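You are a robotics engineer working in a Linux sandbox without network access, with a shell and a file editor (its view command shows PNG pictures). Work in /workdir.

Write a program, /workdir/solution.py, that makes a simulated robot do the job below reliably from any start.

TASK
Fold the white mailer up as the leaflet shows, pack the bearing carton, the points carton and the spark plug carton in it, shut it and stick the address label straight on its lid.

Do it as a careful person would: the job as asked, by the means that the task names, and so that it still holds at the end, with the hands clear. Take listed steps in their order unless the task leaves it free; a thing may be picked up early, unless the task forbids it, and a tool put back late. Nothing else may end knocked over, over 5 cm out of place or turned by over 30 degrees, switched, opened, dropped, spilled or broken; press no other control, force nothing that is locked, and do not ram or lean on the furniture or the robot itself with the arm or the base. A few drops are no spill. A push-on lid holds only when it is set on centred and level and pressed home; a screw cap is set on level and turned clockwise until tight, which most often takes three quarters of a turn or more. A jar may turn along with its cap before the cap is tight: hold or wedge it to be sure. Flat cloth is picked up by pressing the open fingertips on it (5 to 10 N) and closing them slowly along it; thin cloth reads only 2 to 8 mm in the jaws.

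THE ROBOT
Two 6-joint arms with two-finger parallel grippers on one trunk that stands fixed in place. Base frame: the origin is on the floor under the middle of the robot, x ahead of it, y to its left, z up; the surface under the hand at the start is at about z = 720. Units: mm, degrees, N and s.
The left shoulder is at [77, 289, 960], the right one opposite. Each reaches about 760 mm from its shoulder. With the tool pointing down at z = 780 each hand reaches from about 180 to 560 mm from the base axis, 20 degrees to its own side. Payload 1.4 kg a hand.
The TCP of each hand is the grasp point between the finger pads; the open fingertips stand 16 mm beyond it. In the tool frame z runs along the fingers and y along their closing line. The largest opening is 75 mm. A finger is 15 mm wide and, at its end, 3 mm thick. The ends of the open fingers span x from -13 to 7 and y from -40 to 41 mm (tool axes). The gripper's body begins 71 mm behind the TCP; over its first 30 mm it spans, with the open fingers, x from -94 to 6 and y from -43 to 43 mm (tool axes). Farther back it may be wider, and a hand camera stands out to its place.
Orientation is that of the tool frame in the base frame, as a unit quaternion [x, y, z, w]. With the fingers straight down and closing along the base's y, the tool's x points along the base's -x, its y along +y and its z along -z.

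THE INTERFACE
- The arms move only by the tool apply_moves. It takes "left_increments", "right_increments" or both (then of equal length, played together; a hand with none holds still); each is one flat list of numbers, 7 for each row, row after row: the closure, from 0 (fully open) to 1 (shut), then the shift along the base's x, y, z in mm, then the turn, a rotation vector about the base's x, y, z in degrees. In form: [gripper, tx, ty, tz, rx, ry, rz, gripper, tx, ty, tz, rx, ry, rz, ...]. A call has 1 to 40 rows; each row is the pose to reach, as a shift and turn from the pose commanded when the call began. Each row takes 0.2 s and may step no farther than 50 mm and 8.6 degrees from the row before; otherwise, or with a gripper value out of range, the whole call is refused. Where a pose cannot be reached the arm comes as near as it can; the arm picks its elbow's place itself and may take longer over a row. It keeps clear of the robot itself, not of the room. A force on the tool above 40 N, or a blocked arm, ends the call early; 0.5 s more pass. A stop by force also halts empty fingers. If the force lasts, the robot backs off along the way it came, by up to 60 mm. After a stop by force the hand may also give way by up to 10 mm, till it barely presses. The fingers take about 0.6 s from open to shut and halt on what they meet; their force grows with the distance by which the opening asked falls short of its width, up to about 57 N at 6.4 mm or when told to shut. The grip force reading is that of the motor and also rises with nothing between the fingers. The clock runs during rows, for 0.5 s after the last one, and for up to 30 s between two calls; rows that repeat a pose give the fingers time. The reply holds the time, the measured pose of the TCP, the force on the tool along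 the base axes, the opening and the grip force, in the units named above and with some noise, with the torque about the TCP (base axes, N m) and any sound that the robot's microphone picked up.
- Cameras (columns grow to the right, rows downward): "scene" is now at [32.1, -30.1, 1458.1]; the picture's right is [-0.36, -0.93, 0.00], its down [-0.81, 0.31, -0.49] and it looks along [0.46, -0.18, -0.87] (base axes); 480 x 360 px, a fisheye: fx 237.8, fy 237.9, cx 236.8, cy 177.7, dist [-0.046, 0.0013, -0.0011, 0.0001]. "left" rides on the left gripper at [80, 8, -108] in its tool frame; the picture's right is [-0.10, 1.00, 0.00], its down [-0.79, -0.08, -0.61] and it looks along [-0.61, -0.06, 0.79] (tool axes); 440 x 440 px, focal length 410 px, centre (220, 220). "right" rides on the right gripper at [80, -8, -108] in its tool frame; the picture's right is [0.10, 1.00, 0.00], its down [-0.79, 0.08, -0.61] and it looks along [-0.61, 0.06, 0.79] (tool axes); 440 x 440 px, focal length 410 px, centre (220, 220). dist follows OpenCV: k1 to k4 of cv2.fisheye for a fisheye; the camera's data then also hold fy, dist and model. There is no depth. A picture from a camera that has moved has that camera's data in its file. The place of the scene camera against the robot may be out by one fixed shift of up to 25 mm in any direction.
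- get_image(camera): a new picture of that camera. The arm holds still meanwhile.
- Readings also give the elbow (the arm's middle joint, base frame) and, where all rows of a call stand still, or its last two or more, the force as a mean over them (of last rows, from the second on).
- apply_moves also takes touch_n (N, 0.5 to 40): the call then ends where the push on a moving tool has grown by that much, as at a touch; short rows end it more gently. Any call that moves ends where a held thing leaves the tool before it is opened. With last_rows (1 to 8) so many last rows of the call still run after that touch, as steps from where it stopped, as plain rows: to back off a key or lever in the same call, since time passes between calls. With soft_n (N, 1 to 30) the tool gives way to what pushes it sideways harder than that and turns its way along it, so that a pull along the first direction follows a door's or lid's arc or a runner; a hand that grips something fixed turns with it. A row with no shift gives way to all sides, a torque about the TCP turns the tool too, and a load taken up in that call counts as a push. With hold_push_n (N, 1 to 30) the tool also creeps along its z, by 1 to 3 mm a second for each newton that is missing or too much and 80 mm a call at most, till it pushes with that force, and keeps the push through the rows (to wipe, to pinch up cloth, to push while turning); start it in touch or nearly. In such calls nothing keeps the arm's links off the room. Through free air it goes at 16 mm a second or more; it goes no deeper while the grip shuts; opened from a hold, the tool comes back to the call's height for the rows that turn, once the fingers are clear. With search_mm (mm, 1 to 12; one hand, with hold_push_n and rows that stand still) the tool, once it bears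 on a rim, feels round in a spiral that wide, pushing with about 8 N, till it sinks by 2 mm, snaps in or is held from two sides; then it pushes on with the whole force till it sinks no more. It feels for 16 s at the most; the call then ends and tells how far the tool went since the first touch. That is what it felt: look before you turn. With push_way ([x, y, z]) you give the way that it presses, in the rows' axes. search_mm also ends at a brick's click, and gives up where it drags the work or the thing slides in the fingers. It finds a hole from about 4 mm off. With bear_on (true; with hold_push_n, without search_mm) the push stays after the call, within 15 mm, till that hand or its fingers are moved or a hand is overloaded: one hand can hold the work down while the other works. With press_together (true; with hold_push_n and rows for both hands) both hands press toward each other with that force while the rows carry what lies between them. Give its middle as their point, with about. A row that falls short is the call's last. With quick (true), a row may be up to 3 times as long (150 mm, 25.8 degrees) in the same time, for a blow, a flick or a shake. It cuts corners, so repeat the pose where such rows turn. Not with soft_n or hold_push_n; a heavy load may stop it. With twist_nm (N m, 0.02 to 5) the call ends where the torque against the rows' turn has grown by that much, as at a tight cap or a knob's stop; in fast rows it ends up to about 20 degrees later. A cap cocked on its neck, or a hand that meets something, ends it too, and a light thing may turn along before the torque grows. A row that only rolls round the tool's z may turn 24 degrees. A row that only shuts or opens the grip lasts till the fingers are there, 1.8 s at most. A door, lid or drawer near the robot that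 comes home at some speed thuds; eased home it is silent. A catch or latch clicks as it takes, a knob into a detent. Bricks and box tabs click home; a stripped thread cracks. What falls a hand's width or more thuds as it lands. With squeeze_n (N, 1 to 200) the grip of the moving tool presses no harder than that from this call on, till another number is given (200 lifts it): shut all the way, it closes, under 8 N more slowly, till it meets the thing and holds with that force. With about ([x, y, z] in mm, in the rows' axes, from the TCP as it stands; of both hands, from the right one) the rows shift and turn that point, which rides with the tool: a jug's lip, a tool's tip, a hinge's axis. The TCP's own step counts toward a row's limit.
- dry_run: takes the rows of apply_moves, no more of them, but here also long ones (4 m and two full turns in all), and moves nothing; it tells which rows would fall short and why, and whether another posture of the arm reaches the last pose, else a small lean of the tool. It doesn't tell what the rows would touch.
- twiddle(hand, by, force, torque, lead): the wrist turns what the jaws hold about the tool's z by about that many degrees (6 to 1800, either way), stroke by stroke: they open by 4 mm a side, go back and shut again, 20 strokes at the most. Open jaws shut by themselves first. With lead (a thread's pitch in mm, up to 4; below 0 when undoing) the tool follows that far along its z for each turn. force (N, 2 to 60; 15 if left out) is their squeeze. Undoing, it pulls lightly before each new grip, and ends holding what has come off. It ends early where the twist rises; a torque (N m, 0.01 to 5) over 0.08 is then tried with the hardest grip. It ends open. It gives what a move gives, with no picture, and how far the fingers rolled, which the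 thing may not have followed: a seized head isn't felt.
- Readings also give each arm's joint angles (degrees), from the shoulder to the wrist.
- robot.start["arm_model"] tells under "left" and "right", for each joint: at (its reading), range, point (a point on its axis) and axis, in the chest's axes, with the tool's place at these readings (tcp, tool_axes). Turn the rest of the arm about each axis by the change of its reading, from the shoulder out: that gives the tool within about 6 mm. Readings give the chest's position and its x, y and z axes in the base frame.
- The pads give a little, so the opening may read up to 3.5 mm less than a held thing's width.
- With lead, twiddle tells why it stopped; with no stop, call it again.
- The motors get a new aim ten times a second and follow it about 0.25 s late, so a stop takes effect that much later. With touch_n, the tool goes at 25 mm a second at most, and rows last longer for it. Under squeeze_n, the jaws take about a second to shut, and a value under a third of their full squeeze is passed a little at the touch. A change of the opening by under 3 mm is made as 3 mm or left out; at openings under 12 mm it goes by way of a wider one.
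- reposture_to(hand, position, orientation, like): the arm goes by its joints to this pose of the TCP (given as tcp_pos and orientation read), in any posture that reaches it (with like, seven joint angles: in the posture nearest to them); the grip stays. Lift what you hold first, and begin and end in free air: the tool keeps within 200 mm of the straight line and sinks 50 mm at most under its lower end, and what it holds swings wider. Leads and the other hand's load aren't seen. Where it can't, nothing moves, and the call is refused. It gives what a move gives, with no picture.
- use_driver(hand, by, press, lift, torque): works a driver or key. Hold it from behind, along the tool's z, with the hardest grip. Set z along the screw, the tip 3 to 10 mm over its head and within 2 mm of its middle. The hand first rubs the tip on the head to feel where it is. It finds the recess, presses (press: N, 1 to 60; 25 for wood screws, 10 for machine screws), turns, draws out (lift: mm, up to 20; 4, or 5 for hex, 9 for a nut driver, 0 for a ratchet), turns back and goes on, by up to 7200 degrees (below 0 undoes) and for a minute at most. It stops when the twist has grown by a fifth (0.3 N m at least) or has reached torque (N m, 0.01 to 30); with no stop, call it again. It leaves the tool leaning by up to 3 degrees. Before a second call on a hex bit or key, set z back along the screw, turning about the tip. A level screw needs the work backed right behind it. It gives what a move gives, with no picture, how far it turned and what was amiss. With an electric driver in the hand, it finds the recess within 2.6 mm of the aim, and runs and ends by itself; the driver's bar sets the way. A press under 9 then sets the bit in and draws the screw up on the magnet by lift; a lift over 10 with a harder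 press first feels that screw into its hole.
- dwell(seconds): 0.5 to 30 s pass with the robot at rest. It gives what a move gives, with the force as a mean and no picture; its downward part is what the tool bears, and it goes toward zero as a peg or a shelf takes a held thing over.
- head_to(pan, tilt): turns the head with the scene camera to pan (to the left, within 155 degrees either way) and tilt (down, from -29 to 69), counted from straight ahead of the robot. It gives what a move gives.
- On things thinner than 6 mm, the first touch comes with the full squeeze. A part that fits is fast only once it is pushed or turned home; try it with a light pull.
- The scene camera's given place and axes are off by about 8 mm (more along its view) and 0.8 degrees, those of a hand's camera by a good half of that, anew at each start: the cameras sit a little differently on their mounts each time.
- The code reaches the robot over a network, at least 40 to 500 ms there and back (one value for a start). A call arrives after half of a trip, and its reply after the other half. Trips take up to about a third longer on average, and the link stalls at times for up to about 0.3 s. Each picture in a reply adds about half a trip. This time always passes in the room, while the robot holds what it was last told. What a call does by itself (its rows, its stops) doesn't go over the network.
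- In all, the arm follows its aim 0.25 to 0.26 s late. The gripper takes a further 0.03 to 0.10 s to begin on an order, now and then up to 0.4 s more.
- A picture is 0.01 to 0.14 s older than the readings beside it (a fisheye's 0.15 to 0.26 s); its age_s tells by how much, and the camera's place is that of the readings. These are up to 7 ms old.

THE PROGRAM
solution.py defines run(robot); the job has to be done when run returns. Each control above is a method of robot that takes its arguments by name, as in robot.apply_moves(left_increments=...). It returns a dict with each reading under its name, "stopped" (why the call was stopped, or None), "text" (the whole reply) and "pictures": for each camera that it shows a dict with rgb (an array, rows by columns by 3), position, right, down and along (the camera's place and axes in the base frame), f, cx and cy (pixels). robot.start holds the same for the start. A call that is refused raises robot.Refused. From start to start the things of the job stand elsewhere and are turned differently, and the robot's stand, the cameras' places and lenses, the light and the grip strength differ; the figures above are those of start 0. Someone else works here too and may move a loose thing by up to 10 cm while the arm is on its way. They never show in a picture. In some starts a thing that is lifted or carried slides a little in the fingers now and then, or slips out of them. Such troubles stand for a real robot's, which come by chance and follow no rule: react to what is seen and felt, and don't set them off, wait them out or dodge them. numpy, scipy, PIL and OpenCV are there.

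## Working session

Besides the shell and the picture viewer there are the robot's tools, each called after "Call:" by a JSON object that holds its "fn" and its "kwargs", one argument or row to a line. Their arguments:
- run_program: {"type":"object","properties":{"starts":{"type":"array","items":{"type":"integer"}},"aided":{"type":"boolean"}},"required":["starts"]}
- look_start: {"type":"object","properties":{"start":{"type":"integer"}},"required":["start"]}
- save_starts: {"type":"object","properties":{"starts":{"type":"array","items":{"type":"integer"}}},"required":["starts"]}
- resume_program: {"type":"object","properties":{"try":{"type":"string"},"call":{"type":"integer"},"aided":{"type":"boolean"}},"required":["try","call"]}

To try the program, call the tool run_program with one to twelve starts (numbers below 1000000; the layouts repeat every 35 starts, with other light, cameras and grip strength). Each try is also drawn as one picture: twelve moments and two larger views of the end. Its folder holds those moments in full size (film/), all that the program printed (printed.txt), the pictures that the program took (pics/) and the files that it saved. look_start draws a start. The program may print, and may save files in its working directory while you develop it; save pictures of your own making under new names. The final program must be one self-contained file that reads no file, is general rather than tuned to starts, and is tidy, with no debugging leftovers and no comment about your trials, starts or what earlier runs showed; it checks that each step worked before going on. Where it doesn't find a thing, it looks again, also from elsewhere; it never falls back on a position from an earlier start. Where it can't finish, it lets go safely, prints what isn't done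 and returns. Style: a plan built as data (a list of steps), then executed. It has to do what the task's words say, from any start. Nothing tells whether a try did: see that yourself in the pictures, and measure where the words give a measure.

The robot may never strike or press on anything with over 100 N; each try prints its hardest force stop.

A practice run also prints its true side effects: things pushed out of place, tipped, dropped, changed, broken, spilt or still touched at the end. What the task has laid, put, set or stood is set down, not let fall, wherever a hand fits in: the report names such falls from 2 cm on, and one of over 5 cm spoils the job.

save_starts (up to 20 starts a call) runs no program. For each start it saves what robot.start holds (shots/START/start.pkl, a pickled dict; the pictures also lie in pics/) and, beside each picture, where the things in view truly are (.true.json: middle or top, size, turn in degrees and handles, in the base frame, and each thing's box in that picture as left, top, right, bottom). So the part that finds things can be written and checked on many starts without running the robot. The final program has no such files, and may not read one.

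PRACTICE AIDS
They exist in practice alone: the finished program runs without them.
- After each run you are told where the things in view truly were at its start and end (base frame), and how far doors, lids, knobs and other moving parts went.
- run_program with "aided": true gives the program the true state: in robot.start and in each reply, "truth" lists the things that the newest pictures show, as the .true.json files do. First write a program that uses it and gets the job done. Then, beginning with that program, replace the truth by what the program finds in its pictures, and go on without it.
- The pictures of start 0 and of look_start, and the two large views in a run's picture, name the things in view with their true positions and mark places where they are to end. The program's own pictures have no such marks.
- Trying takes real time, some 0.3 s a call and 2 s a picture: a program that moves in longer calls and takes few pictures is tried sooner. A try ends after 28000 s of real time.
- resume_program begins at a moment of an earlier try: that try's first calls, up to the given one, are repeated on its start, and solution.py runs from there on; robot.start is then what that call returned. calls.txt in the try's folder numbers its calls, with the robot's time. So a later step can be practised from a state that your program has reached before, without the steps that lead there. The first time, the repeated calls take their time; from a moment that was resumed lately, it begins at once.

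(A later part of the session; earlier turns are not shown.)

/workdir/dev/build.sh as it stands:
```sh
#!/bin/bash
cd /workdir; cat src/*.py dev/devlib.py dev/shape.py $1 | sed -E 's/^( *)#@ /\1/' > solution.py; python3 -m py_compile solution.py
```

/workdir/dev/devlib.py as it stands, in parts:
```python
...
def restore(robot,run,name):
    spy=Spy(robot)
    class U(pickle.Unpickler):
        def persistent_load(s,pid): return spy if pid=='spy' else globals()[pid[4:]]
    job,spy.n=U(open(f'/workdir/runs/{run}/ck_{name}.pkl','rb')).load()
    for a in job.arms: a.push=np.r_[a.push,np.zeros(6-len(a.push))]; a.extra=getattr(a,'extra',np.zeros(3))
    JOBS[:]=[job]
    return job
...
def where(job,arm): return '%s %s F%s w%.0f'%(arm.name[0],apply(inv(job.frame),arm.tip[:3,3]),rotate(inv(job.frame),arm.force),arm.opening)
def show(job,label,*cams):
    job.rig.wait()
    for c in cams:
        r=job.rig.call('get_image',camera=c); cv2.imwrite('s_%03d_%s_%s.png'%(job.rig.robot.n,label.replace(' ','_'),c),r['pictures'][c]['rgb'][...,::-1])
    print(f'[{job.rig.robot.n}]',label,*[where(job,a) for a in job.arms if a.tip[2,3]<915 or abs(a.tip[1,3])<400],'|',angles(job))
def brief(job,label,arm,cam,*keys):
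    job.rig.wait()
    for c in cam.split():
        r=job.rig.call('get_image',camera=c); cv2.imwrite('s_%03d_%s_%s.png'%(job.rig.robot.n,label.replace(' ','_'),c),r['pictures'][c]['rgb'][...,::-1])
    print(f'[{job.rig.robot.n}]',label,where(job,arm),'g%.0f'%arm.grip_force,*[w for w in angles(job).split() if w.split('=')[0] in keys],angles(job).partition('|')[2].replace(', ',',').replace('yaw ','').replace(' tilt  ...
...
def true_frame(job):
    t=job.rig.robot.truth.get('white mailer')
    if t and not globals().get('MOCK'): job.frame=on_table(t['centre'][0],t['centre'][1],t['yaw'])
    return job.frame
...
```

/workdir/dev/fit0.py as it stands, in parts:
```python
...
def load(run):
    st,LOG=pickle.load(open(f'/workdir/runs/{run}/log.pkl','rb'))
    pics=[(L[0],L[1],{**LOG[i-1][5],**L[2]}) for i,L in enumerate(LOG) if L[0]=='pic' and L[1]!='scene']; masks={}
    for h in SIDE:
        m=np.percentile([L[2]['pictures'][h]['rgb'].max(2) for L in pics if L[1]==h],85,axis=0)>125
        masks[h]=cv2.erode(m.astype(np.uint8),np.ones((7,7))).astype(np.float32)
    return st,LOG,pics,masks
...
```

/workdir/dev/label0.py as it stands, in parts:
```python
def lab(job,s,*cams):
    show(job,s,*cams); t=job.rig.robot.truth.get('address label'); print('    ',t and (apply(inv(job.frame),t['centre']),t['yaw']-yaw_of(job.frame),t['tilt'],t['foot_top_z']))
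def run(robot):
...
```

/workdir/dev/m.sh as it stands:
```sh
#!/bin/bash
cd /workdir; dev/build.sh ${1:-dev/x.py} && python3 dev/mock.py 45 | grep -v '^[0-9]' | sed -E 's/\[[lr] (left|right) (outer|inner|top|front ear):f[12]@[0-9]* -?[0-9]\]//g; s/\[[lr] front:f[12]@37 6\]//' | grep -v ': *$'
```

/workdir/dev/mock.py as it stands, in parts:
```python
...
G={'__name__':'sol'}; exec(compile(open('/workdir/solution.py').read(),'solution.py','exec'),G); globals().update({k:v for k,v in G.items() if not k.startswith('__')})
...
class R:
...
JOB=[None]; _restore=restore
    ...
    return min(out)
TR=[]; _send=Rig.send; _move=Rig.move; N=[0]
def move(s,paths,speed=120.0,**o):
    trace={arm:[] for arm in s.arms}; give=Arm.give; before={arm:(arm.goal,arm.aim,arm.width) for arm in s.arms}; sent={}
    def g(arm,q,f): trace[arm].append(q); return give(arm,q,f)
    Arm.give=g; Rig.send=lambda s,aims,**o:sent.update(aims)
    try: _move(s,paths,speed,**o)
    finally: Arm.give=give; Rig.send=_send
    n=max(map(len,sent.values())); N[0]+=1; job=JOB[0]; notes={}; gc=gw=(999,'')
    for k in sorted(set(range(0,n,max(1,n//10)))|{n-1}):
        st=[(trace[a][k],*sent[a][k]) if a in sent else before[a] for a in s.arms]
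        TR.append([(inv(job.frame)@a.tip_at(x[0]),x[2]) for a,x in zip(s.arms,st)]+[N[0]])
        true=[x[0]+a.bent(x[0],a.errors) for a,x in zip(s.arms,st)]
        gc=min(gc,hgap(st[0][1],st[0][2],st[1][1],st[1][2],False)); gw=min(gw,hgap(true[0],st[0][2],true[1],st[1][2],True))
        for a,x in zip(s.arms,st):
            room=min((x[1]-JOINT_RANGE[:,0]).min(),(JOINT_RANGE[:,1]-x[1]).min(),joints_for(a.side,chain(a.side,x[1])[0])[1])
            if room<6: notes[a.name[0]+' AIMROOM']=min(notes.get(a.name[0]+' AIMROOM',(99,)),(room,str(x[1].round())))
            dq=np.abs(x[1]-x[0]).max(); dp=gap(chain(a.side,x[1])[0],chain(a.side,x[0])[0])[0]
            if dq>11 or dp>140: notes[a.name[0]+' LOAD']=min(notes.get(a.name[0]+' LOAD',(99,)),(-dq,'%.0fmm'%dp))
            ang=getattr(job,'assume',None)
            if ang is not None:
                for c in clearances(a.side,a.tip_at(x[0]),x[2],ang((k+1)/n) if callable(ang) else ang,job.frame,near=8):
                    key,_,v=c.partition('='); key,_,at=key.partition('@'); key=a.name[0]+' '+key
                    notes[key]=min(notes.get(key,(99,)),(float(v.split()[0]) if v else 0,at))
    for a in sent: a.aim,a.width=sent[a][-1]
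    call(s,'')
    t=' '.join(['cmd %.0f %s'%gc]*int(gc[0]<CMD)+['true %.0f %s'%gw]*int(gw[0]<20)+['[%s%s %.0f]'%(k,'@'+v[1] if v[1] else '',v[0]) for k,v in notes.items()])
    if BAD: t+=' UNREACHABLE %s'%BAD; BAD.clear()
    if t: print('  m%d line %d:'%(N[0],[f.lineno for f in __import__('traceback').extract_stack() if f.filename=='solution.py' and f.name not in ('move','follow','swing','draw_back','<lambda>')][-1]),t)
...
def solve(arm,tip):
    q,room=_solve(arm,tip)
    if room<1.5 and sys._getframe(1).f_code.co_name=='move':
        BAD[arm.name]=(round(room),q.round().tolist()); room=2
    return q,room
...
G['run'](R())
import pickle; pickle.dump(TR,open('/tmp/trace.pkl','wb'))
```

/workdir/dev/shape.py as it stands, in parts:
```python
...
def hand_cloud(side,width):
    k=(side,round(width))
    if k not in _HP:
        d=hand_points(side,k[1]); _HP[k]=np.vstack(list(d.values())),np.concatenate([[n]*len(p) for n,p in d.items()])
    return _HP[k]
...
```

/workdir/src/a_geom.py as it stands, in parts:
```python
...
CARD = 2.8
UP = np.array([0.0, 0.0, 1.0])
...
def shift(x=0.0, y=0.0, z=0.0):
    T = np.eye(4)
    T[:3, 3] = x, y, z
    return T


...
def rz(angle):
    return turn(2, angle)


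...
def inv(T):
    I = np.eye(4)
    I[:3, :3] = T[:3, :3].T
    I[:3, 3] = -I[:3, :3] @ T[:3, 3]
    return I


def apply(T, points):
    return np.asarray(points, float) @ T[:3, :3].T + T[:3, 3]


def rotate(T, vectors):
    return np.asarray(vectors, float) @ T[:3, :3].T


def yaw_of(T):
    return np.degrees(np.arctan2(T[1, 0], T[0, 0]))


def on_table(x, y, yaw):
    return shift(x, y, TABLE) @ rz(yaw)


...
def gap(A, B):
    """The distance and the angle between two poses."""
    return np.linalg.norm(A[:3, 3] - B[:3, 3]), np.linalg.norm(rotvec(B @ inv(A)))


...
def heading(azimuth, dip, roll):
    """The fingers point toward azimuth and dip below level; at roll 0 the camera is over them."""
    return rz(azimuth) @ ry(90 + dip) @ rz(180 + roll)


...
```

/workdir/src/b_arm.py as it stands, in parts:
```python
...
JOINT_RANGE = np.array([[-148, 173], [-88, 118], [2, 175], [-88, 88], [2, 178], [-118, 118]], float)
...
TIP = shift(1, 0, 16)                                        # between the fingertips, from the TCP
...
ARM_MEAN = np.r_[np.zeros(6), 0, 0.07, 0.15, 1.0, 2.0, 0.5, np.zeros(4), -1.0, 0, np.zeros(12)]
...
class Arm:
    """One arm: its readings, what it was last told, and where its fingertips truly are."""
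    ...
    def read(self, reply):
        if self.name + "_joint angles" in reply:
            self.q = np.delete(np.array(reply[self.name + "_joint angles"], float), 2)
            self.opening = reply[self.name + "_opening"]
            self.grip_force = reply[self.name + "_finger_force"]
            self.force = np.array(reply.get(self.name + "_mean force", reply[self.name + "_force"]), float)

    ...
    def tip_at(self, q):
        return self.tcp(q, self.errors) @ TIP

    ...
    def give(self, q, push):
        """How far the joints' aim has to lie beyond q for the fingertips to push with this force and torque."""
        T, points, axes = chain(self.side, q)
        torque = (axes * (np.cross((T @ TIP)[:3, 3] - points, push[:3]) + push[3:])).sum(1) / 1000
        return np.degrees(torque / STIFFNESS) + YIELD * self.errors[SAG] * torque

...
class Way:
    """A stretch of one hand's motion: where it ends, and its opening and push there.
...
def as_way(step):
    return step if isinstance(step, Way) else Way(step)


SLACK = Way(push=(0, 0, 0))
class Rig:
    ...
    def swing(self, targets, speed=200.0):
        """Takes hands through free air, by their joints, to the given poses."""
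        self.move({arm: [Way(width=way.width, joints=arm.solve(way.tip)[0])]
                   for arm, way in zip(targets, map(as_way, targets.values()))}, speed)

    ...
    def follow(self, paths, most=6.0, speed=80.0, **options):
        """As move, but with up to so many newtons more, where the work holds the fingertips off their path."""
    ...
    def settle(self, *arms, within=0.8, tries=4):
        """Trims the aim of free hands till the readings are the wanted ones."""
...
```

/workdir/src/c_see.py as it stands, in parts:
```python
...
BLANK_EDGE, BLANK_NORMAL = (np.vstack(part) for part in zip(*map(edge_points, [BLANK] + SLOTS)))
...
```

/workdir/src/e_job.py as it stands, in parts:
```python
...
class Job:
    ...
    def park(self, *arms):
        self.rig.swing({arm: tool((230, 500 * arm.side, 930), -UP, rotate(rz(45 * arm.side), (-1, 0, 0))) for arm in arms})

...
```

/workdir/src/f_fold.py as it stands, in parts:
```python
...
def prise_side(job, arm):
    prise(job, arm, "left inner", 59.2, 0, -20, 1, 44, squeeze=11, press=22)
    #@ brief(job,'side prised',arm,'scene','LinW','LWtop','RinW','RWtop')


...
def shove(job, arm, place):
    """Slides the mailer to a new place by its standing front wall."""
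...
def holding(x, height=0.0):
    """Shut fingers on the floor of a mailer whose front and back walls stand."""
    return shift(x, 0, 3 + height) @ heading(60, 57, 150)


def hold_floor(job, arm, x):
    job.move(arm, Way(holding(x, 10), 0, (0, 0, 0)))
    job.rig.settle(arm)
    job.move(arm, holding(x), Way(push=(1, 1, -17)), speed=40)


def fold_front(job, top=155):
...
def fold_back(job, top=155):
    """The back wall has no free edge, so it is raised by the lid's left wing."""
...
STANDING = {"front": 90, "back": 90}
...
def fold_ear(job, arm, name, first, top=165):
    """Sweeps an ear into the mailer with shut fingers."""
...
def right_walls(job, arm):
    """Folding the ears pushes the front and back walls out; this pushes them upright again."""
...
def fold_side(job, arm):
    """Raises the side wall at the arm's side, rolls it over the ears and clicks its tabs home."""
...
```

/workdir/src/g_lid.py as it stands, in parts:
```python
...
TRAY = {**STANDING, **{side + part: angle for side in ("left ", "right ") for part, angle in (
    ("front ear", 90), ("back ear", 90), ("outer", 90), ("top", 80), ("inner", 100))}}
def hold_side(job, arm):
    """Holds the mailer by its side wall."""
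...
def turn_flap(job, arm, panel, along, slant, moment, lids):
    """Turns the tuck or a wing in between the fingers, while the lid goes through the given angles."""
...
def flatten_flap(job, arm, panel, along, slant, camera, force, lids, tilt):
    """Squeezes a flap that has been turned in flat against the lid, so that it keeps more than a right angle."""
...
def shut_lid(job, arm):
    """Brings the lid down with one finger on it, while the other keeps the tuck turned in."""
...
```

```bash
cd /workdir; cat > dev/full.py <<'E'
def phase(n): globals().setdefault('PH',[]).append((n,len(MOCKTR)))
def run(robot):
    job=restore(robot,'046_start18','clear'); job.frame=on_table(422,15,-90)
    rig,L,R=job.rig,job.left,job.right
    job.assume={}
    phase('priseR'); prise_side(job,R); phase(''); job.park(R); phase('priseL'); prise_side(job,L); job.move(L,Way(shift(0,-60,130)@heading(0,90,90)))
    phase('front'); fold_front(job); phase('back')
    fold_back(job); phase(''); job.park(L,R)
    job.assume={**STANDING,'lid':0,'right inner':19,'left inner':19,'left front ear':-42,'right front ear':-42,'left back ear':-14,'right back ear':-14}
    phase('shove'); shove(job,R,job.frame); phase('sideL')
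    job.swing(R,Way(holding(-10,10)@shift(z=-130),0))
    hold_floor(job,R,-10)
    job.swing(L,Way(shift(-220, 60, 140) @ heading(10, 45, 70), 0))
    fold_ear(job,L,'left back ear',-38); fold_ear(job,L,'left front ear',-65)
    job.move(R,SLACK,holding(-10,10)); hold_floor(job,R,-40)
    right_walls(job,L)
    fold_side(job,L)
    job.assume={**STANDING,'left outer':90,'left top':80,'left inner':100,'left front ear':90,'left back ear':90,'right front ear':-41,'right back ear':-13,'right inner':19}; A=dict(job.assume)
    phase(''); job.park(L); phase('sideL')
    job.move(R,SLACK,holding(-40,10),holding(-20,10),holding(-20,10)@shift(z=-130)); phase('earsR')
    job.swing(R, shift(-220,50,140)@heading(10,45,70))
    job.swing(L,Way(holding(-14,10)@shift(z=-130),0)); hold_floor(job,L,-14)
    fold_ear(job,R,'left back ear',-38); fold_ear(job,R,'left front ear',-65); phase('sideR')
    fold_side(job,R); 
    job.move(L,SLACK,holding(-14,10),holding(-14,10)@shift(z=-130)); phase(''); job.park(L,R)
    job.assume=dict(TRAY); phase('flaps')
    away=shift(-220,-40,170)@heading(20,60,180)
    job.swing(L,away); job.swing(R,away)
    release=hold_side(job,R)
    turn_flap(job,L,'left wing',-205,33,160,(0,0)); flatten_flap(job,L,'left wing',-190,35,-1,4.5,(0,0),0); job.swing(L,away); release(); job.swing(R,away)
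    release=hold_side(job,L)
    turn_flap(job,R,'left wing',-205,33,160,(0,0)); flatten_flap(job,R,'left wing',-190,35,-1,4.5,(0,0),0)
    turn_flap(job,R,'tuck',65,-14,280,(15,-28)); job.swing(R,away); release(); job.swing(L,away)
    phase('lid'); shut_lid(job,R); phase('')
E
python3 - <<'E'
s=open('/workdir/dev/mock.py').read()
s=s.replace("TR=[]; _send","TR=[]; G['MOCKTR']=TR; _send")
s=s.replace("TR.append([(inv(job.frame)@a.tip_at(x[0]),x[2]) for a,x in zip(s.arms,st)]+[N[0]])","TR.append([(inv(job.frame)@a.tip_at(x[0]),x[2],np.r_[rotate(inv(job.frame),a.push[:3]),rotate(inv(job.frame),a.push[3:])],a in sent and (k==n-1 or as_way(paths[a][-1]).joints is None)) for a,x in zip(s.arms,st)]+[N[0]])")
s=s.replace("pickle.dump(TR,open","pickle.dump((TR,G.get('PH'),JOB[0].left.__dict__,JOB[0].right.__dict__),open")
open('/workdir/dev/mock.py','w').write(s)
E
time dev/m.sh dev/full.py | grep -c line
cat > dev/region.py <<'E'
import sys,glob,pickle,json,numpy as np
for f in ['a_geom','b_arm','b_box','c_see']: exec(open(f'/workdir/src/{f}.py').read())
exec(open('/workdir/dev/shape.py').read())
TR,PH,dl,dr=pickle.load(open('/tmp/trace.pkl','rb'))
arms=[Arm.__new__(Arm) for _ in 'lr']
for a,d in zip(arms,(dl,dr)): a.__dict__.update(d); a.errors=ARM_MEAN.copy()
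rows={}
for (n,i),(_,j) in zip(PH,PH[1:]):
    if n: rows.setdefault(n,[]).extend((arms[k],*r[k][:3]) for r in TR[i:j] for k in (0,1) if r[k][3])
def thin(R):
    out=[]
    for r in R:
        if not any(o[0] is r[0] and max(np.divide(gap(o[1],r[1]),(25,12)))<1 and np.abs(o[3]-r[3])[:3].max()<5 for o in out): out.append(r)
    return out
def room(r,B):
    a,T,w,push=r; q,rm=a.solve(B@T); aim=q+a.give(q,np.r_[rotate(B,push[:3]),rotate(B,push[3:])])
    rm=min(rm,(aim-JOINT_RANGE[:,0]).min(),(JOINT_RANGE[:,1]-aim).min())
    W=apply(B@T@inv(TIP),[[-44,0,-166.3],[95,0,-118]])
    if W[0,2]<975: rm=min(rm,(W[0,0]-200)/2+3)
    if 800<W[1,2]<920: rm=min(rm,(W[1,0]-165)/2+3)
    return rm
XS,YS,YAW=range(380,481,20),range(-60,261,40),range(-130,-49,10)
out={}
for n,R in rows.items():
    if len(sys.argv)>1 and n not in sys.argv[1:]: continue
    pts=np.vstack([apply(T@inv(TIP),hand_cloud(a.side,w)[0][::5]) for a,T,w,_ in R[::2]]); pts=pts[pts[:,2]<88]
    R=thin(R); g=np.zeros((len(XS),len(YS),len(YAW)))
    for idx in np.ndindex(g.shape):
        B=on_table(XS[idx[0]],YS[idx[1]],YAW[idx[2]]); m=99
        for k,r in enumerate(R):
            v=room(r,B)
            if v<m:
                m=v
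                if m<-3: R.insert(0,R.pop(k)); break
        g[idx]=m
    out[n]=g,pts[:,:2]
    print('==',n,len(R),'x',pts[:,0].min().round(),pts[:,0].max().round(),'y',pts[:,1].min().round(),pts[:,1].max().round())
    print('       '+' | '.join('yaw%-4d'%y for y in YAW))
    for j,y in enumerate(YS): print('y=%4d'%y,' | '.join(''.join('#' if v>6 else '+' if v>2.5 else '.' for v in g[:,j,k])+' ' for k in range(len(YAW))))
pickle.dump(out,open('/tmp/region.pkl','wb'))
E
time python3 dev/region.py
```

```text
52
== priseR 9 x 78.0 271.0 y -135.0 65.0
       yaw-130 | yaw-120 | yaw-110 | yaw-100 | yaw-90  | yaw-80  | yaw-70  | yaw-60  | yaw-50 
y= -60 .+####  | .#####  | ######  | ######  | ######  | ######  | ######  | ######  | #####+ 
y= -20 .+####  | .#####  | ######  | ######  | ######  | ######  | ######  | ######  | #####. 
y=  20 .+###+  | .#####  | ######  | ######  | ######  | ######  | ######  | ######  | #####. 
y=  60 .+++..  | .###+.  | ######  | ######  | ######  | ######  | ######  | ######  | ####.. 
y= 100 ......  | .+....  | ####..  | ######  | ######  | ######  | ######  | #####+  | ###... 
y= 140 ......  | ......  | +.....  | ##+...  | ####..  | ####..  | ####..  | ####..  | ##+... 
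y= 180 ......  | ......  | ......  | ......  | +.....  | #+....  | ##....  | ##....  | #..... 
y= 220 ......  | ......  | ......  | ......  | ......  | ......  | ......  | ......  | ...... 
y= 260 ......  | ......  | ......  | ......  | ......  | ......  | ......  | ......  | ...... 
== priseL 15 x -271.0 -78.0 y -136.0 65.0
       yaw-130 | yaw-120 | yaw-110 | yaw-100 | yaw-90  | yaw-80  | yaw-70  | yaw-60  | yaw-50 
y= -60 ###+..  | ###+..  | ###+..  | ###...  | ###...  | ###...  | ###...  | .##...  | .++... 
y= -20 #####.  | #####.  | #####.  | #####.  | #####.  | #####.  | #####.  | .###+.  | .+##+. 
y=  20 #####.  | ######  | ######  | ######  | ######  | ######  | ######  | .#####  | .+#### 
y=  60 #####+  | ######  | ######  | ######  | ######  | ######  | ######  | .#####  | .+#### 
y= 100 #####+  | ######  | ######  | ######  | ######  | ######  | ######  | .#####  | .+#### 
y= 140 #####+  | ######  | ######  | ######  | ######  | ######  | ######  | .#####  | .+#### 
y= 180 #####.  | ######  | ######  | ######  | ######  | ######  | ######  | .#####  | .+#### 
y= 220 #####.  | ######  | ######  | ######  | ######  | ######  | ######  | .#####  | .+#### 
y= 260 ####+.  | ######  | ######  | ######  | ######  | ######  | ######  | .#####  | .+#### 
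== front 29 x -209.0 226.0 y -214.0 122.0
       yaw-130 | yaw-120 | yaw-110 | yaw-100 | yaw-90  | yaw-80  | yaw-70  | yaw-60  | yaw-50 
y= -60 ......  | .#....  | .++...  | ..+...  | ..+...  | ......  | ......  | ......  | ...... 
y= -20 ..##..  | .###..  | .+##..  | ..##+.  | ..##+.  | ......  | ......  | ......  | ...... 
y=  20 ..#+++  | .####+  | .+###+  | ..###+  | ..####  | ......  | ......  | ......  | ...... 
y=  60 ......  | .#####  | .+####  | ..####  | ..####  | ..#...  | ......  | ......  | ...... 
y= 100 ......  | .#++++  | .+####  | ..####  | ..####  | ..#+..  | ......  | ......  | ...... 
y= 140 ......  | ......  | .+####  | ..####  | ..###+  | ..#+..  | ......  | ......  | ...... 
y= 180 ......  | ......  | ..++++  | ..####  | ..##..  | ......  | ......  | ......  | ...... 
y= 220 ......  | ......  | ......  | ..+##.  | ..#...  | ......  | ......  | ......  | ...... 
y= 260 ......  | ......  | ......  | ......  | ......  | ......  | ......  | ......  | ...... 
== back 46 x -265.0 199.0 y -172.0 262.0
       yaw-130 | yaw-120 | yaw-110 | yaw-100 | yaw-90  | yaw-80  | yaw-70  | yaw-60  | yaw-50 
y= -60 ......  | ......  | ......  | ......  | +.....  | ......  | ......  | ......  | ...... 
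y= -20 ......  | ......  | ......  | ......  | +##...  | .+....  | ......  | ......  | ...... 
y=  20 ......  | ......  | ......  | ......  | +###..  | .+....  | ......  | ......  | ...... 
y=  60 ......  | ......  | ......  | ......  | ......  | +#....  | ......  | ......  | ...... 
y= 100 ......  | ......  | ......  | ......  | ......  | +#....  | ......  | ......  | ...... 
y= 140 ......  | ......  | ......  | ......  | ......  | ......  | ......  | ......  | ...... 
y= 180 ......  | ......  | ......  | ......  | ......  | ......  | ......  | ......  | ...... 
y= 220 ......  | ......  | ......  | ......  | ......  | ......  | ......  | ......  | ...... 
y= 260 ......  | ......  | ......  | ......  | ......  | ......  | ......  | ......  | ...... 
== shove 3 x -3.0 54.0 y -106.0 -17.0
       yaw-130 | yaw-120 | yaw-110 | yaw-100 | yaw-90  | yaw-80  | yaw-70  | yaw-60  | yaw-50 
y= -60 ######  | ######  | ######  | ######  | ######  | ######  | ######  | ######  | ###### 
y= -20 ######  | ######  | ######  | ######  | ######  | ######  | ######  | ######  | ###### 
y=  20 ######  | ######  | ######  | ######  | ######  | ######  | ######  | ######  | ###### 
y=  60 ######  | ######  | ######  | ######  | ######  | ######  | ######  | ######  | ###### 
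y= 100 #####.  | ######  | ######  | ######  | ######  | ######  | ######  | ######  | #####. 
y= 140 ##+...  | ###+..  | ####..  | ####+.  | #####.  | #####.  | ####+.  | ####..  | ###+.. 
y= 180 ......  | ......  | #.....  | ##....  | ##....  | ##+...  | ##....  | ##....  | #+.... 
y= 220 ......  | ......  | ......  | ......  | ......  | ......  | ......  | ......  | ...... 
y= 260 ......  | ......  | ......  | ......  | ......  | ......  | ......  | ......  | ...... 
== sideL 63 x -353.0 117.0 y -171.0 193.0
       yaw-130 | yaw-120 | yaw-110 | yaw-100 | yaw-90  | yaw-80  | yaw-70  | yaw-60  | yaw-50 
y= -60 ......  | ......  | ......  | .#....  | +++##.  | ......  | ......  | ......  | ...... 
y= -20 ......  | ......  | ......  | .#....  | #####.  | ......  | ......  | ......  | ...... 
y=  20 ......  | ......  | ......  | .+....  | ####+.  | .++###  | ......  | ......  | ...... 
y=  60 ......  | ......  | ......  | ......  | ####..  | .+####  | ......  | ......  | ...... 
y= 100 ......  | ......  | ......  | ......  | ###...  | .+####  | ...+##  | ......  | ...... 
y= 140 ......  | ......  | ......  | ......  | #+....  | .+####  | ...+##  | ......  | ...... 
y= 180 ......  | ......  | ......  | ......  | ......  | .+##..  | ...###  | ....+.  | ...... 
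y= 220 ......  | ......  | ......  | ......  | ......  | .+....  | ...+..  | ......  | ...... 
y= 260 ......  | ......  | ......  | ......  | ......  | ......  | ......  | ......  | ...... 
== earsR 30 x -91.0 303.0 y -171.0 186.0
       yaw-130 | yaw-120 | yaw-110 | yaw-100 | yaw-90  | yaw-80  | yaw-70  | yaw-60  | yaw-50 
y= -60 ......  | ......  | ......  | .+####  | ####+.  | .+....  | ......  | ......  | ...... 
y= -20 ......  | ......  | ......  | ..+###  | #####.  | .#....  | ......  | ......  | ...... 
y=  20 ......  | ......  | ......  | ......  | #####.  | .#....  | ......  | ......  | ...... 
y=  60 ......  | ......  | ......  | ......  | .++##+  | .#....  | ......  | ......  | ...... 
y= 100 ......  | ......  | ......  | ......  | .....+  | .#....  | ......  | ......  | ...... 
y= 140 ......  | ......  | ......  | ......  | ......  | .#....  | ......  | ......  | ...... 
y= 180 ......  | ......  | ......  | ......  | ......  | ......  | ......  | ......  | ...... 
y= 220 ......  | ......  | ......  | ......  | ......  | ......  | ......  | ......  | ...... 
y= 260 ......  | ......  | ......  | ......  | ......  | ......  | ......  | ......  | ...... 
== sideR 26 x -91.0 360.0 y -156.0 96.0
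       yaw-130 | yaw-120 | yaw-110 | yaw-100 | yaw-90  | yaw-80  | yaw-70  | yaw-60  | yaw-50 
y= -60 ......  | ..+###  | ######  | ######  | ######  | ###...  | ......  | ......  | ...... 
y= -20 ......  | ......  | +#####  | ######  | ######  | ####..  | ......  | ......  | ...... 
y=  20 ......  | ......  | ..+++#  | ######  | ######  | #####.  | +.....  | ......  | ...... 
y=  60 ......  | ......  | ......  | ######  | ######  | #####.  | ++....  | ......  | ...... 
y= 100 ......  | ......  | ......  | .++###  | ######  | #####.  | ++....  | ......  | ...... 
y= 140 ......  | ......  | ......  | .....+  | ######  | #####.  | ++....  | ......  | ...... 
y= 180 ......  | ......  | ......  | ......  | +#####  | #####.  | +.....  | ......  | ...... 
y= 220 ......  | ......  | ......  | ......  | ..+++.  | ####..  | +.....  | ......  | ...... 
y= 260 ......  | ......  | ......  | ......  | ......  | #+....  | +.....  | ......  | ...... 
== flaps 51 x -135.0 147.0 y -201.0 -22.0
       yaw-130 | yaw-120 | yaw-110 | yaw-100 | yaw-90  | yaw-80  | yaw-70  | yaw-60  | yaw-50 
y= -60 ......  | ......  | ......  | ###...  | ......  | ......  | ......  | ......  | ...... 
y= -20 ......  | ......  | ......  | .+....  | #####+  | ......  | ......  | ......  | ...... 
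y=  20 ......  | ......  | ......  | ......  | #####.  | .+....  | ......  | ......  | ...... 
y=  60 ......  | ......  | ......  | ......  | ......  | ###...  | ......  | ......  | ...... 
y= 100 ......  | ......  | ......  | ......  | ......  | #+....  | ......  | ......  | ...... 
y= 140 ......  | ......  | ......  | ......  | ......  | ......  | ......  | ......  | ...... 
y= 180 ......  | ......  | ......  | ......  | ......  | ......  | ......  | ......  | ...... 
y= 220 ......  | ......  | ......  | ......  | ......  | ......  | ......  | ......  | ...... 
y= 260 ......  | ......  | ......  | ......  | ......  | ......  | ......  | ......  | ...... 
== lid 13 x -3.0 175.0 y -151.0 -18.0
       yaw-130 | yaw-120 | yaw-110 | yaw-100 | yaw-90  | yaw-80  | yaw-70  | yaw-60  | yaw-50 
y= -60 +#####  | .#####  | +#####  | ######  | ######  | ####..  | +.....  | ......  | ...... 
y= -20 +#####  | .#####  | +#####  | ######  | ######  | ####+.  | #+....  | ......  | ...... 
y=  20 +#####  | .#####  | +#####  | ######  | ######  | ####..  | ##....  | ......  | ...... 
y=  60 +#####  | .#####  | +#####  | ######  | #####.  | ####..  | ##....  | ......  | ...... 
y= 100 +#####  | .#####  | +#####  | #####+  | ####..  | ###...  | #.....  | ......  | ...... 
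y= 140 +#####  | .#####  | +####.  | ####..  | ###...  | #.....  | ......  | ......  | ...... 
y= 180 +####.  | .###+.  | +##+..  | ##+...  | #.....  | ......  | ......  | ......  | ...... 
y= 220 ......  | .#+...  | ++....  | ......  | ......  | ......  | ......  | ......  | ...... 
y= 260 ......  | ......  | ......  | ......  | ......  | ......  | ......  | ......  | ...... 
real	0m45.236s
user	0m43.797s
sys	0m1.237s

real	0m14.919s
user	0m15.016s
sys	0m0.068s
```

```bash
cd /workdir; cat > dev/lay.py <<'E'
import json,glob,numpy as np
def layout(n):
    T={}
    for f in glob.glob(f'/workdir/shots/{n}/pics/*.true.json'):
        for t in json.load(open(f))['things']: T[t['name']]=t
    return T
E
cat > /tmp/f.py <<'E'
import sys,pickle
for f in ['a_geom','b_arm','b_box','c_see']: exec(open(f'/workdir/src/{f}.py').read())
exec(open('/workdir/dev/lay.py').read())
out=pickle.load(open('/tmp/region.pkl','rb'))
card=BLANK_EDGE[:,:2]
def clear(F,B,pts):
    p=np.abs(apply(inv(F)@B,np.c_[pts,np.zeros(len(pts))])[:,:2])-60
    return np.where(p.max(1)>0,np.linalg.norm(np.maximum(p,0),axis=1),p.max(1)).min()
cols=[('card',None),('priseR',1),('front',1),('earsR',1),('sideR',1)]
print('min y at x=400,440 for yaw -100,-90,-80:',[c for c,_ in cols])
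for n in range(35):
    t=layout(n).get('address label')
    if not t: continue
    F=on_table(*t['centre'][:2],t['yaw']+90)@shift(37.5); s=''
    for c,h in cols:
        pts=np.vstack([card,out[c][1][::7]]) if h else card
        s+=' |'+','.join(''.join('%4d'%next(y for y in range(-60,400,10) if all(clear(F,on_table(x,y+d,yaw),pts)>10 for d in (0,40,80))) for x in (400,440)) for yaw in (-100,-90,-80))
    if max(map(int,s.replace('|',' ').replace(',',' ').split()))>20: print('%2d'%n,F[:2,3].round().astype(int),s)
E
python3 /tmp/f.py
```

```text
min y at x=400,440 for yaw -100,-90,-80: ['card', 'priseR', 'front', 'earsR', 'sideR']
 1 [ 557 -275]  |   0 -20, -30   0, -10  20 |   0 -20, -30  30,  30  50 |   0 -10, -20  10, -10  20 |  90 120, 110 110,  60  80 |   0 120, 120 150, 140 140
 2 [ 522 -381]  | -60 -60, -60 -60, -60 -60 | -60 -60, -60 -50, -50 -30 | -60 -60, -60 -60, -60 -60 |  10  30,  10 -20, -30   0 |  20  40,  40  70,  30  50
 3 [ 583 -392]  | -60 -60, -60 -60, -60 -60 | -60 -60, -60 -60, -60 -60 | -60 -60, -60 -60, -60 -60 | -40 -20, -30 -10, -30 -50 | -60 -60,   0  20,  10  30
 4 [ 498 -352]  | -60 -40, -40 -40, -50 -40 | -60   0,   0   0, -10   0 | -40 -40, -40 -40, -50 -40 |  40  40,  20  20,   0   0 |  80  90,  80  70,  60  60
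 6 [ 603 -248]  |  10   0, -20 -20, -60 -10 |  10   0, -20 -20, -60  30 |  10   0, -20 -20, -60  40 |  40 140, 130 130, 100  90 |  10   0, -20 130, 170 160
 7 [ 551 -333]  | -60 -60, -60 -30, -50 -20 | -60 -60, -60 -20, -10  20 | -60 -60, -60 -20, -40 -20 |  60  70,  40  30,  30  30 | -60  20,  90 100,  80  90
 8 [ 534 -383]  | -60 -60, -60 -60, -60 -60 | -60 -60, -60 -60, -60 -30 | -60 -60, -60 -60, -60 -60 |   0  30,  10 -20, -30   0 | -40  30,  30  60,  40  40
 9 [ 576 -312]  | -60 -60, -60 -60, -60 -10 | -60 -60, -60 -60, -60  30 | -60 -60, -60 -10, -30 -10 |  50  90,  60  60,  30  50 | -60 -60, -60 120, 100 100
10 [ 404 -417]  | -60 -60, -60 -60, -60 -60 | -60 -60, -60 -60, -60 -60 | -60 -60, -60 -60, -60 -60 | -40 -50, -60 -60, -50 -60 |  20  10,   0  10,  30  20
11 [ 437 -282]  |  30  30,  30  30,  30  30 |  60  70,  60  70,  60  70 |  30  30,  30  30,  30  30 | 110  90,  90  90,  70  70 | 160 160, 150 140, 150 150
12 [ 553 -287]  | -20 -20, -60  10, -10   0 | -20 -20, -60  40,  30  40 | -20   0, -10  10, -10   0 |  90 100,  90 100,  70  70 | -20 130, 130 140, 120 130
13 [ 454 -402]  | -60 -60, -60 -60, -60 -60 | -60 -30, -40 -40, -40 -50 | -60 -60, -60 -60, -60 -60 | -20 -10, -20 -30, -30 -30 |  60  40,  40  30,  10  50
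14 [ 478 -390]  | -60 -60, -60 -60, -60 -60 | -60 -40, -40 -20, -30 -20 | -60 -60, -60 -60, -60 -60 |  10 -10, -10 -10, -20 -20 |  40  70,  40  50,  30  20
15 [ 561 -407]  | -60 -60, -60 -60, -60 -60 | -60 -60, -60 -60, -60 -60 | -60 -60, -60 -60, -60 -60 | -50   0, -10 -40, -60 -30 | -60 -40, -20  30,  20  20
16 [ 640 -350]  | -60 -60, -60 -60, -60 -60 | -60 -60, -60 -60, -60 -60 | -60 -60, -60 -60, -60 -60 | -60 -60, -60  10, -10   0 | -60 -60, -60 -60, -20  50
17 [ 686 -234]  | -20  20, -20 -10, -50 -50 | -20  20, -20 -10, -50 -50 | -20  20, -20 -10, -50 -50 | -20  20, -20  40, -50 110 | -20  20, -20 -10, -50 -50
18 [ 634 -309]  | -60 -50, -60 -60, -60 -60 | -60 -50, -60 -60, -60 -60 | -60 -50, -60 -60, -60 -50 | -60  20,  30  50,  20  40 | -60 -50, -60 -60,  70  90
19 [ 474 -353]  | -50 -40, -50 -40, -50 -40 | -20 -10, -10   0, -20 -10 | -50 -40, -50 -40, -50 -40 |  50  30,  10  20,  10  10 |  80  90,  80  70,  60  70
20 [ 512 -222]  |  40  70,  70  80,  70  80 |  40 110, 100 120, 110 120 |  60  80,  70  80,  70  80 | 170 180, 170 140, 130 150 | 190 210, 200 220, 200 200
21 [ 595 -284]  | -30 -30, -60 -50, -60  10 | -30 -30, -60 -50, -60  50 | -30 -30, -60 -50, -60  10 |  40 110,  90  90,  60  70 | -30 -30, -60 140, 120 120
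22 [ 563 -209]  |  40  40,  30  60,  30 100 |  40  40,  30  60,  80 130 |  40  40,  30  90,  80 100 | 180 190, 170 160, 150 150 |  40  40, 180 220, 200 200
23 [ 384 -327]  |  10   0,   0   0,  10 -20 |  40  40,  40  40,  30 -10 |  10   0,   0   0,  10 -20 |  70  50,  50  40,  40  50 | 110 110, 100 100, 120 130
24 [ 526 -292]  | -30   0, -10  10, -10  10 | -30  30,  30  40,  30  50 | -30   0, -10  10, -10  10 |  90 110,  90  70,  60  70 |  80 130, 130 140, 130 120
25 [ 603 -293]  | -40 -40, -60 -60, -60 -40 | -40 -40, -60 -60, -60  10 | -40 -40, -60 -60, -60 -10 |  20  90,  80  80,  50  60 | -40 -40, -60 110, 110 110
26 [ 447 -338]  | -30 -20, -30 -20, -30 -20 |   0  10,  10  20,  10  20 | -30 -20, -30 -20, -30 -20 |  70  40,  40  50,  20  30 | 100 110, 100  90,  80  90
27 [ 481 -349]  | -60 -20, -20 -20, -30 -20 | -60  10,  10  20,  10  10 | -40 -20, -20 -20, -30 -20 |  50  30,  40  30,  20  10 |  80 100,  90  90,  70  60
28 [ 546 -360]  | -60 -60, -60 -50, -60 -60 | -60 -60, -60 -20, -30 -20 | -60 -60, -60 -50, -60 -60 |  30  30,  10  10,   0   0 | -60  60,  70  70,  50  50
29 [ 495 -385]  | -60 -60, -60 -60, -60 -60 | -60 -60, -60 -40, -50 -30 | -60 -60, -60 -60, -60 -60 |  20  20, -30 -10, -20 -20 |  30  50,  50  50,  30  40
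30 [ 547 -370]  | -60 -60, -60 -60, -60 -50 | -60 -60, -60 -60, -60 -20 | -60 -60, -60 -60, -60 -50 |  30  40,  10 -10, -20   0 | -60  10,  40  70,  50  60
31 [ 483 -393]  | -60 -60, -60 -60, -60 -60 | -60 -40, -40 -40, -40 -40 | -60 -60, -60 -60, -60 -60 |   0 -10, -20 -20, -30 -30 |  60  50,  40  30,  20  40
32 [ 657 -201]  |  40  60,  20  20, -10 -10 |  40  60,  20  20, -10 -10 |  40  60,  20  20, -10 -10 |  40  60,  20 160, 140 140 |  40  60,  20  20, -10 210
33 [ 600 -171]  |  90 100,  70  70,  30  90 |  90 100,  70  70,  30 130 |  90 100,  70  90,  70  90 | 170 190, 180 200, 180 180 |  90 100,  70 230, 220 240
```

```bash
cd /workdir; cat > dev/why.py <<'E'
import sys
src=open('/workdir/dev/region.py').read().split('XS,YS,YAW=')[0]; exec(src)
np.set_printoptions(precision=0,suppress=True,linewidth=200)
for spec in sys.argv[1:]:
    n,b=spec.split(':'); B=on_table(*map(float,b.split(','))); print('==',spec)
    for r in thin(rows[n]):
        v=room(r,B)
        if v<3:
            a,T,w,push=r; q,rm=a.solve(B@T); z=T[:3,2]
            print('  ',a.name[0],'%.0f'%v,T[:3,3],'az %.0f dip %.0f'%(np.degrees(np.arctan2(z[1],z[0])),np.degrees(np.arcsin(-z[2]))),'q',q,'wristx %.0f'%apply(B@T@inv(TIP),[-44,0,-166.3])[0],'push',push[:3])
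E
python3 dev/why.py earsR:420,120,-90 earsR:420,120,-80 earsR:420,200,-80  sideR:420,200,-85 back:420,100,-90 back:420,100,-80 back:420,20,-100 flaps:420,100,-90 flaps:420,20,-80 flaps:420,20,-100 sideL:420,60,-100 front:420,60,-75
```

```text
== earsR:420,120,-90
   r 3 [ 128. -121.   86.] az 130 dip 65 q [ 46.  13. 138.   4.  92. 115.] wristx 256 push [0. 0. 0.]
   r 3 [ 120. -111.   59.] az 130 dip 65 q [ 46.  21. 136.  -2.  92. 115.] wristx 266 push [0. 0. 0.]
   r 3 [ 111. -102.   32.] az 130 dip 65 q [ 45.  28. 134.  -8.  92. 115.] wristx 276 push [0. 0. 0.]
   r -2 [140. -73.  32.] az 121 dip 58 q [ 41.  29. 142. -23.  95. 120.] wristx 274 push [0. 0. 0.]
   r 3 [ 79. -26.  32.] az -172 dip 53 q [ 29.  50. 102.  13.  55. 115.] wristx 416 push [0. 0. 0.]
   r -4 [ 62. -45.  32.] az -152 dip 50 q [ 31.  56.  91.  31.  49. 122.] wristx 426 push [0. 0. 0.]
== earsR:420,120,-80
   r -1 [173.  88.  72.] az 175 dip 42 q [13. 88. 13. 69. 42. 27.] wristx 594 push [0. 0. 0.]
   r -2 [143.  91.  45.] az 175 dip 42 q [16. 91. 13. 63. 42. 31.] wristx 591 push [0. 0. 0.]
   r -3 [141.  64.  32.] az -177 dip 40 q [17. 93. 13. 68. 40. 22.] wristx 582 push [0. 0. 0.]
== earsR:420,200,-80
   r -14 [173.  88.  72.] az 175 dip 42 q [21. 88. 13. 61. 43. 38.] wristx 594 push [0. 0. 0.]
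   r -20 [143.  91.  45.] az 175 dip 42 q [24. 91. 13. 55. 44. 42.] wristx 591 push [0. 0. 0.]
   r -20 [141.  64.  32.] az -177 dip 40 q [25. 93. 13. 59. 41. 33.] wristx 582 push [0. 0. 0.]
   r 1 [ 62. -45.  32.] az -152 dip 50 q [ 37.  72.  54.  54.  49. 117.] wristx 461 push [0. 0. 0.]
== sideR:420,200,-85
== back:420,100,-90
   l 3 [-90.  14. 114.] az 8 dip 21 q [  -7.   31.  119.   28.   20. -115.] wristx 391 push [-0. -1. -7.]
   l -17 [-90. -10. 100.] az 7 dip 23 q [  -8.   29.  126.   27.   23. -135.] wristx 360 push [-0. -1. -7.]
   l -22 [-90. -32.  80.] az 12 dip 22 q [  -9.   29.  140.    4.   22. -140.] wristx 319 push [-0. -1. -7.]
   l -23 [-90. -35.  77.] az 12 dip 22 q [  -9.   29.  141.    2.   22. -141.] wristx 314 push [0. 0. 2.]
   l 2 [-115.   48.  133.] az 4 dip 22 q [ -10.   42.   91.   62.   22. -116.] wristx 451 push [0. 0. 0.]
   l -6 [-141.   47.  143.] az 4 dip 22 q [ -13.   44.   85.   73.   23. -124.] wristx 450 push [0. 0. 0.]
== back:420,100,-80
   r -6 [155.  56. 124.] az -165 dip 54 q [ 22.  76.  13.  93.  53. -75.] wristx 544 push [0. 0. 0.]
   r -2 [118.  52. 100.] az -165 dip 54 q [ 26.  78.  13.  87.  53. -70.] wristx 535 push [0. 0. 0.]
   r -2 [82. 49. 76.] az -165 dip 54 q [ 30.  81.  13.  82.  53. -66.] wristx 525 push [0. 0. 0.]
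   r -6 [45. 46. 53.] az -165 dip 54 q [ 34.  84.  13.  76.  54. -61.] wristx 515 push [0. 0. 0.]
   r 2 [194.  46. 123.] az -165 dip 54 q [ 18.  66.  32.  86.  54. -80.] wristx 541 push [0. 0. 0.]
== back:420,20,-100
   l -8 [-144.  184.   72.] az 30 dip 46 q [ 5. 85. 13. 59. 50. 10.] wristx 627 push [0. 0. 0.]
   l -6 [-144.  184.   34.] az 30 dip 46 q [ 5. 90. 13. 55. 50. 10.] wristx 627 push [0. 0. 0.]
   l -5 [-128.  185.   13.] az 29 dip 45 q [ 6. 92. 13. 51. 49. 12.] wristx 627 push [0. 0. 0.]
   l -7 [-100.  191.   15.] az 26 dip 38 q [ 7. 94. 13. 45. 43. 18.] wristx 631 push [0. 0. 0.]
   l -9 [-90. -10. 100.] az 7 dip 23 q [   6.   34.  117.   23.   23. -127.] wristx 403 push [-0. -1. -7.]
   l -13 [-90. -32.  80.] az 12 dip 22 q [   5.   33.  132.   -1.   22. -131.] wristx 362 push [-0. -1. -7.]
   l -13 [-90. -35.  77.] az 12 dip 22 q [   5.   33.  134.   -4.   22. -131.] wristx 357 push [0. 0. 2.]
   l 1 [-141.   47.  143.] az 4 dip 22 q [  -0.   51.   72.   73.   22. -117.] wristx 500 push [0. 0. 0.]
== flaps:420,100,-90
   l -4 [-185.   61.  188.] az -0 dip 33 q [ -15.   47.   62.   92.   36. -116.] wristx 481 push [0. 0. 0.]
   r 2 [115.  44. 130.] az -180 dip 35 q [ 15.  44. 100.  14.  37. 116.] wristx 464 push [-3. -0. -0.]
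   r -3 [ 87.  44. 130.] az -180 dip 35 q [ 19.  45.  99.  10.  38. 121.] wristx 464 push [-3. -0. -0.]
   r -6 [ 67.  59. 130.] az -180 dip 35 q [ 21.  48.  93.  11.  39. 124.] wristx 479 push [-3. -0. -0.]
   r 2 [ 84.  35. 282.] az 134 dip 70 q [ 42.  50.  24.  85.  89. -49.] wristx 406 push [0. 0. 0.]
== flaps:420,20,-80
   r -2 [185.  61. 188.] az -180 dip 33 q [   3.   56.   46.   90.   33. -103.] wristx 535 push [0. 0. 0.]
== flaps:420,20,-100
   l -11 [-185.   61.  188.] az -0 dip 33 q [  -2.   60.   39.   99.   34. -112.] wristx 535 push [0. 0. 0.]
   l 1 [-158.   61.  171.] az -0 dip 33 q [   1.   55.   51.   87.   34. -106.] wristx 530 push [0. 0. 0.]
   r -2 [ 87.  44. 130.] az -180 dip 35 q [  9.  35. 119.   1.  38. 120.] wristx 418 push [-3. -0. -0.]
   r -6 [ 67.  59. 130.] az -180 dip 35 q [ 11.  38. 114.   1.  39. 124.] wristx 437 push [-3. -0. -0.]
== sideL:420,60,-100
   l -4 [-220.   60.  140.] az 10 dip 45 q [-12.  75.  25.  92.  46.   3.] wristx 560 push [0. 0. 0.]
   l -6 [-196.   74.  106.] az 7 dip 43 q [-9. 84. 13. 94. 44.  1.] wristx 576 push [0. 0. 0.]
   l -16 [-173.   88.   72.] az 5 dip 42 q [-6. 88. 13. 90. 43. -1.] wristx 594 push [0. 0. 0.]
   l -6 [-143.   91.   45.] az 5 dip 42 q [-3. 91. 13. 84. 42.  3.] wristx 591 push [0. 0. 0.]
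   l -8 [-141.   64.   32.] az -3 dip 41 q [-2. 93. 13. 90. 42. -7.] wristx 582 push [0. 0. 0.]
   l -9 [-155.   66.   99.] az -1 dip 41 q [-5. 87. 13. 97. 43. 15.] wristx 575 push [0. 0. 0.]
   l -21 [-129.   84.   75.] az -3 dip 40 q [-2. 90. 13. 94. 42. 15.] wristx 595 push [0. 0. 0.]
   l -11 [-102.   83.   51.] az -3 dip 40 q [ 1. 93. 13. 88. 41. 20.] wristx 589 push [0. 0. 0.]
   l -13 [-192.   50.   92.] az -2 dip 42 q [ -8.  87.  13. 101.  46.  -6.] wristx 575 push [0. 0. 0.]
   l -7 [-219.   25.   88.] az -1 dip 44 q [-11.  79.  29.  95.  48. -19.] wristx 553 push [0. 0. 0.]
   l 1 [-245.   -0.   84.] az -0 dip 45 q [-14.  69.  47.  87.  50. -33.] wristx 529 push [0. 0. 0.]
== front:420,60,-75
   r -0 [245.  55. 127.] az -180 dip 48 q [   6.   66.   33.   88.   48. -102.] wristx 559 push [0. 0. 0.]
   r -15 [292.  55. 129.] az -180 dip 48 q [   1.   76.   13.  103.   49. -109.] wristx 572 push [0. 0. 0.]
```

```bash
cd /workdir; cat > dev/x.py <<'E'
def run(robot):
    job=restore(robot,'046_start18','clear')
    rig,L,R=job.rig,job.left,job.right; job.park(L,R); show(job,'start','scene'); true_frame(job); job.assume={}
    def one(pt,force,w,dyaw,dx=0,k=0):
        P=lambda B,h=0:B@shift(*pt,CARD+h)@rz(k)@heading(90,90,180)
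        B=job.frame; C=B@shift(dx)@shift(*pt)@rz(dyaw)@shift(-pt[0],-pt[1])
        rig.swing({L:Way(P(B,50),w)}); rig.move({L:[P(B,6)]}); rig.settle(L); rig.move({L:[P(B),Way(push=(0,0,-force))]},40)
        rig.move({L:[P(C)]},50); brief(job,'drag',L,'')
        rig.move({L:[SLACK,P(C,60)]}); job.park(L); show(job,'one','scene'); print('   wanted',C[:2,3],yaw_of(C)); true_frame(job)
    one((0,0),8,75,-20); one((0,0),8,75,0,-30); one((-168,0),8,75,15)
    def two(force,dyaw,dx=0):
        P=lambda B,a,h=0:shift(*apply(B,(-134*a.side,0,CARD+h)))@heading(-20*a.side,70,180)
        B=job.frame; at=lambda s:B@shift(dx*s)@rz(dyaw*s)
        rig.swing({a:Way(P(B,a,50),0) for a in job.arms}); rig.move({a:[P(B,a,6)] for a in job.arms}); rig.settle(L,R); rig.move({a:[P(B,a),Way(push=(0,0,-force))] for a in job.arms},40)
        rig.follow({a:[Way(P(at(s),a),push=(0,0,-force),loose=UP) for s in np.linspace(.25,1,4)] for a in job.arms},speed=50); brief(job,'drag',L,''); brief(job,'drag',R,'')
        rig.move({a:[SLACK,P(at(1),a,60)] for a in job.arms}); job.park(L,R); show(job,'two','scene'); print('   wanted',at(1)[:2,3],yaw_of(at(1))); true_frame(job)
    two(6,25); two(3,-25,10)
E
dev/m.sh | grep line
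```

```text
(no output)
```

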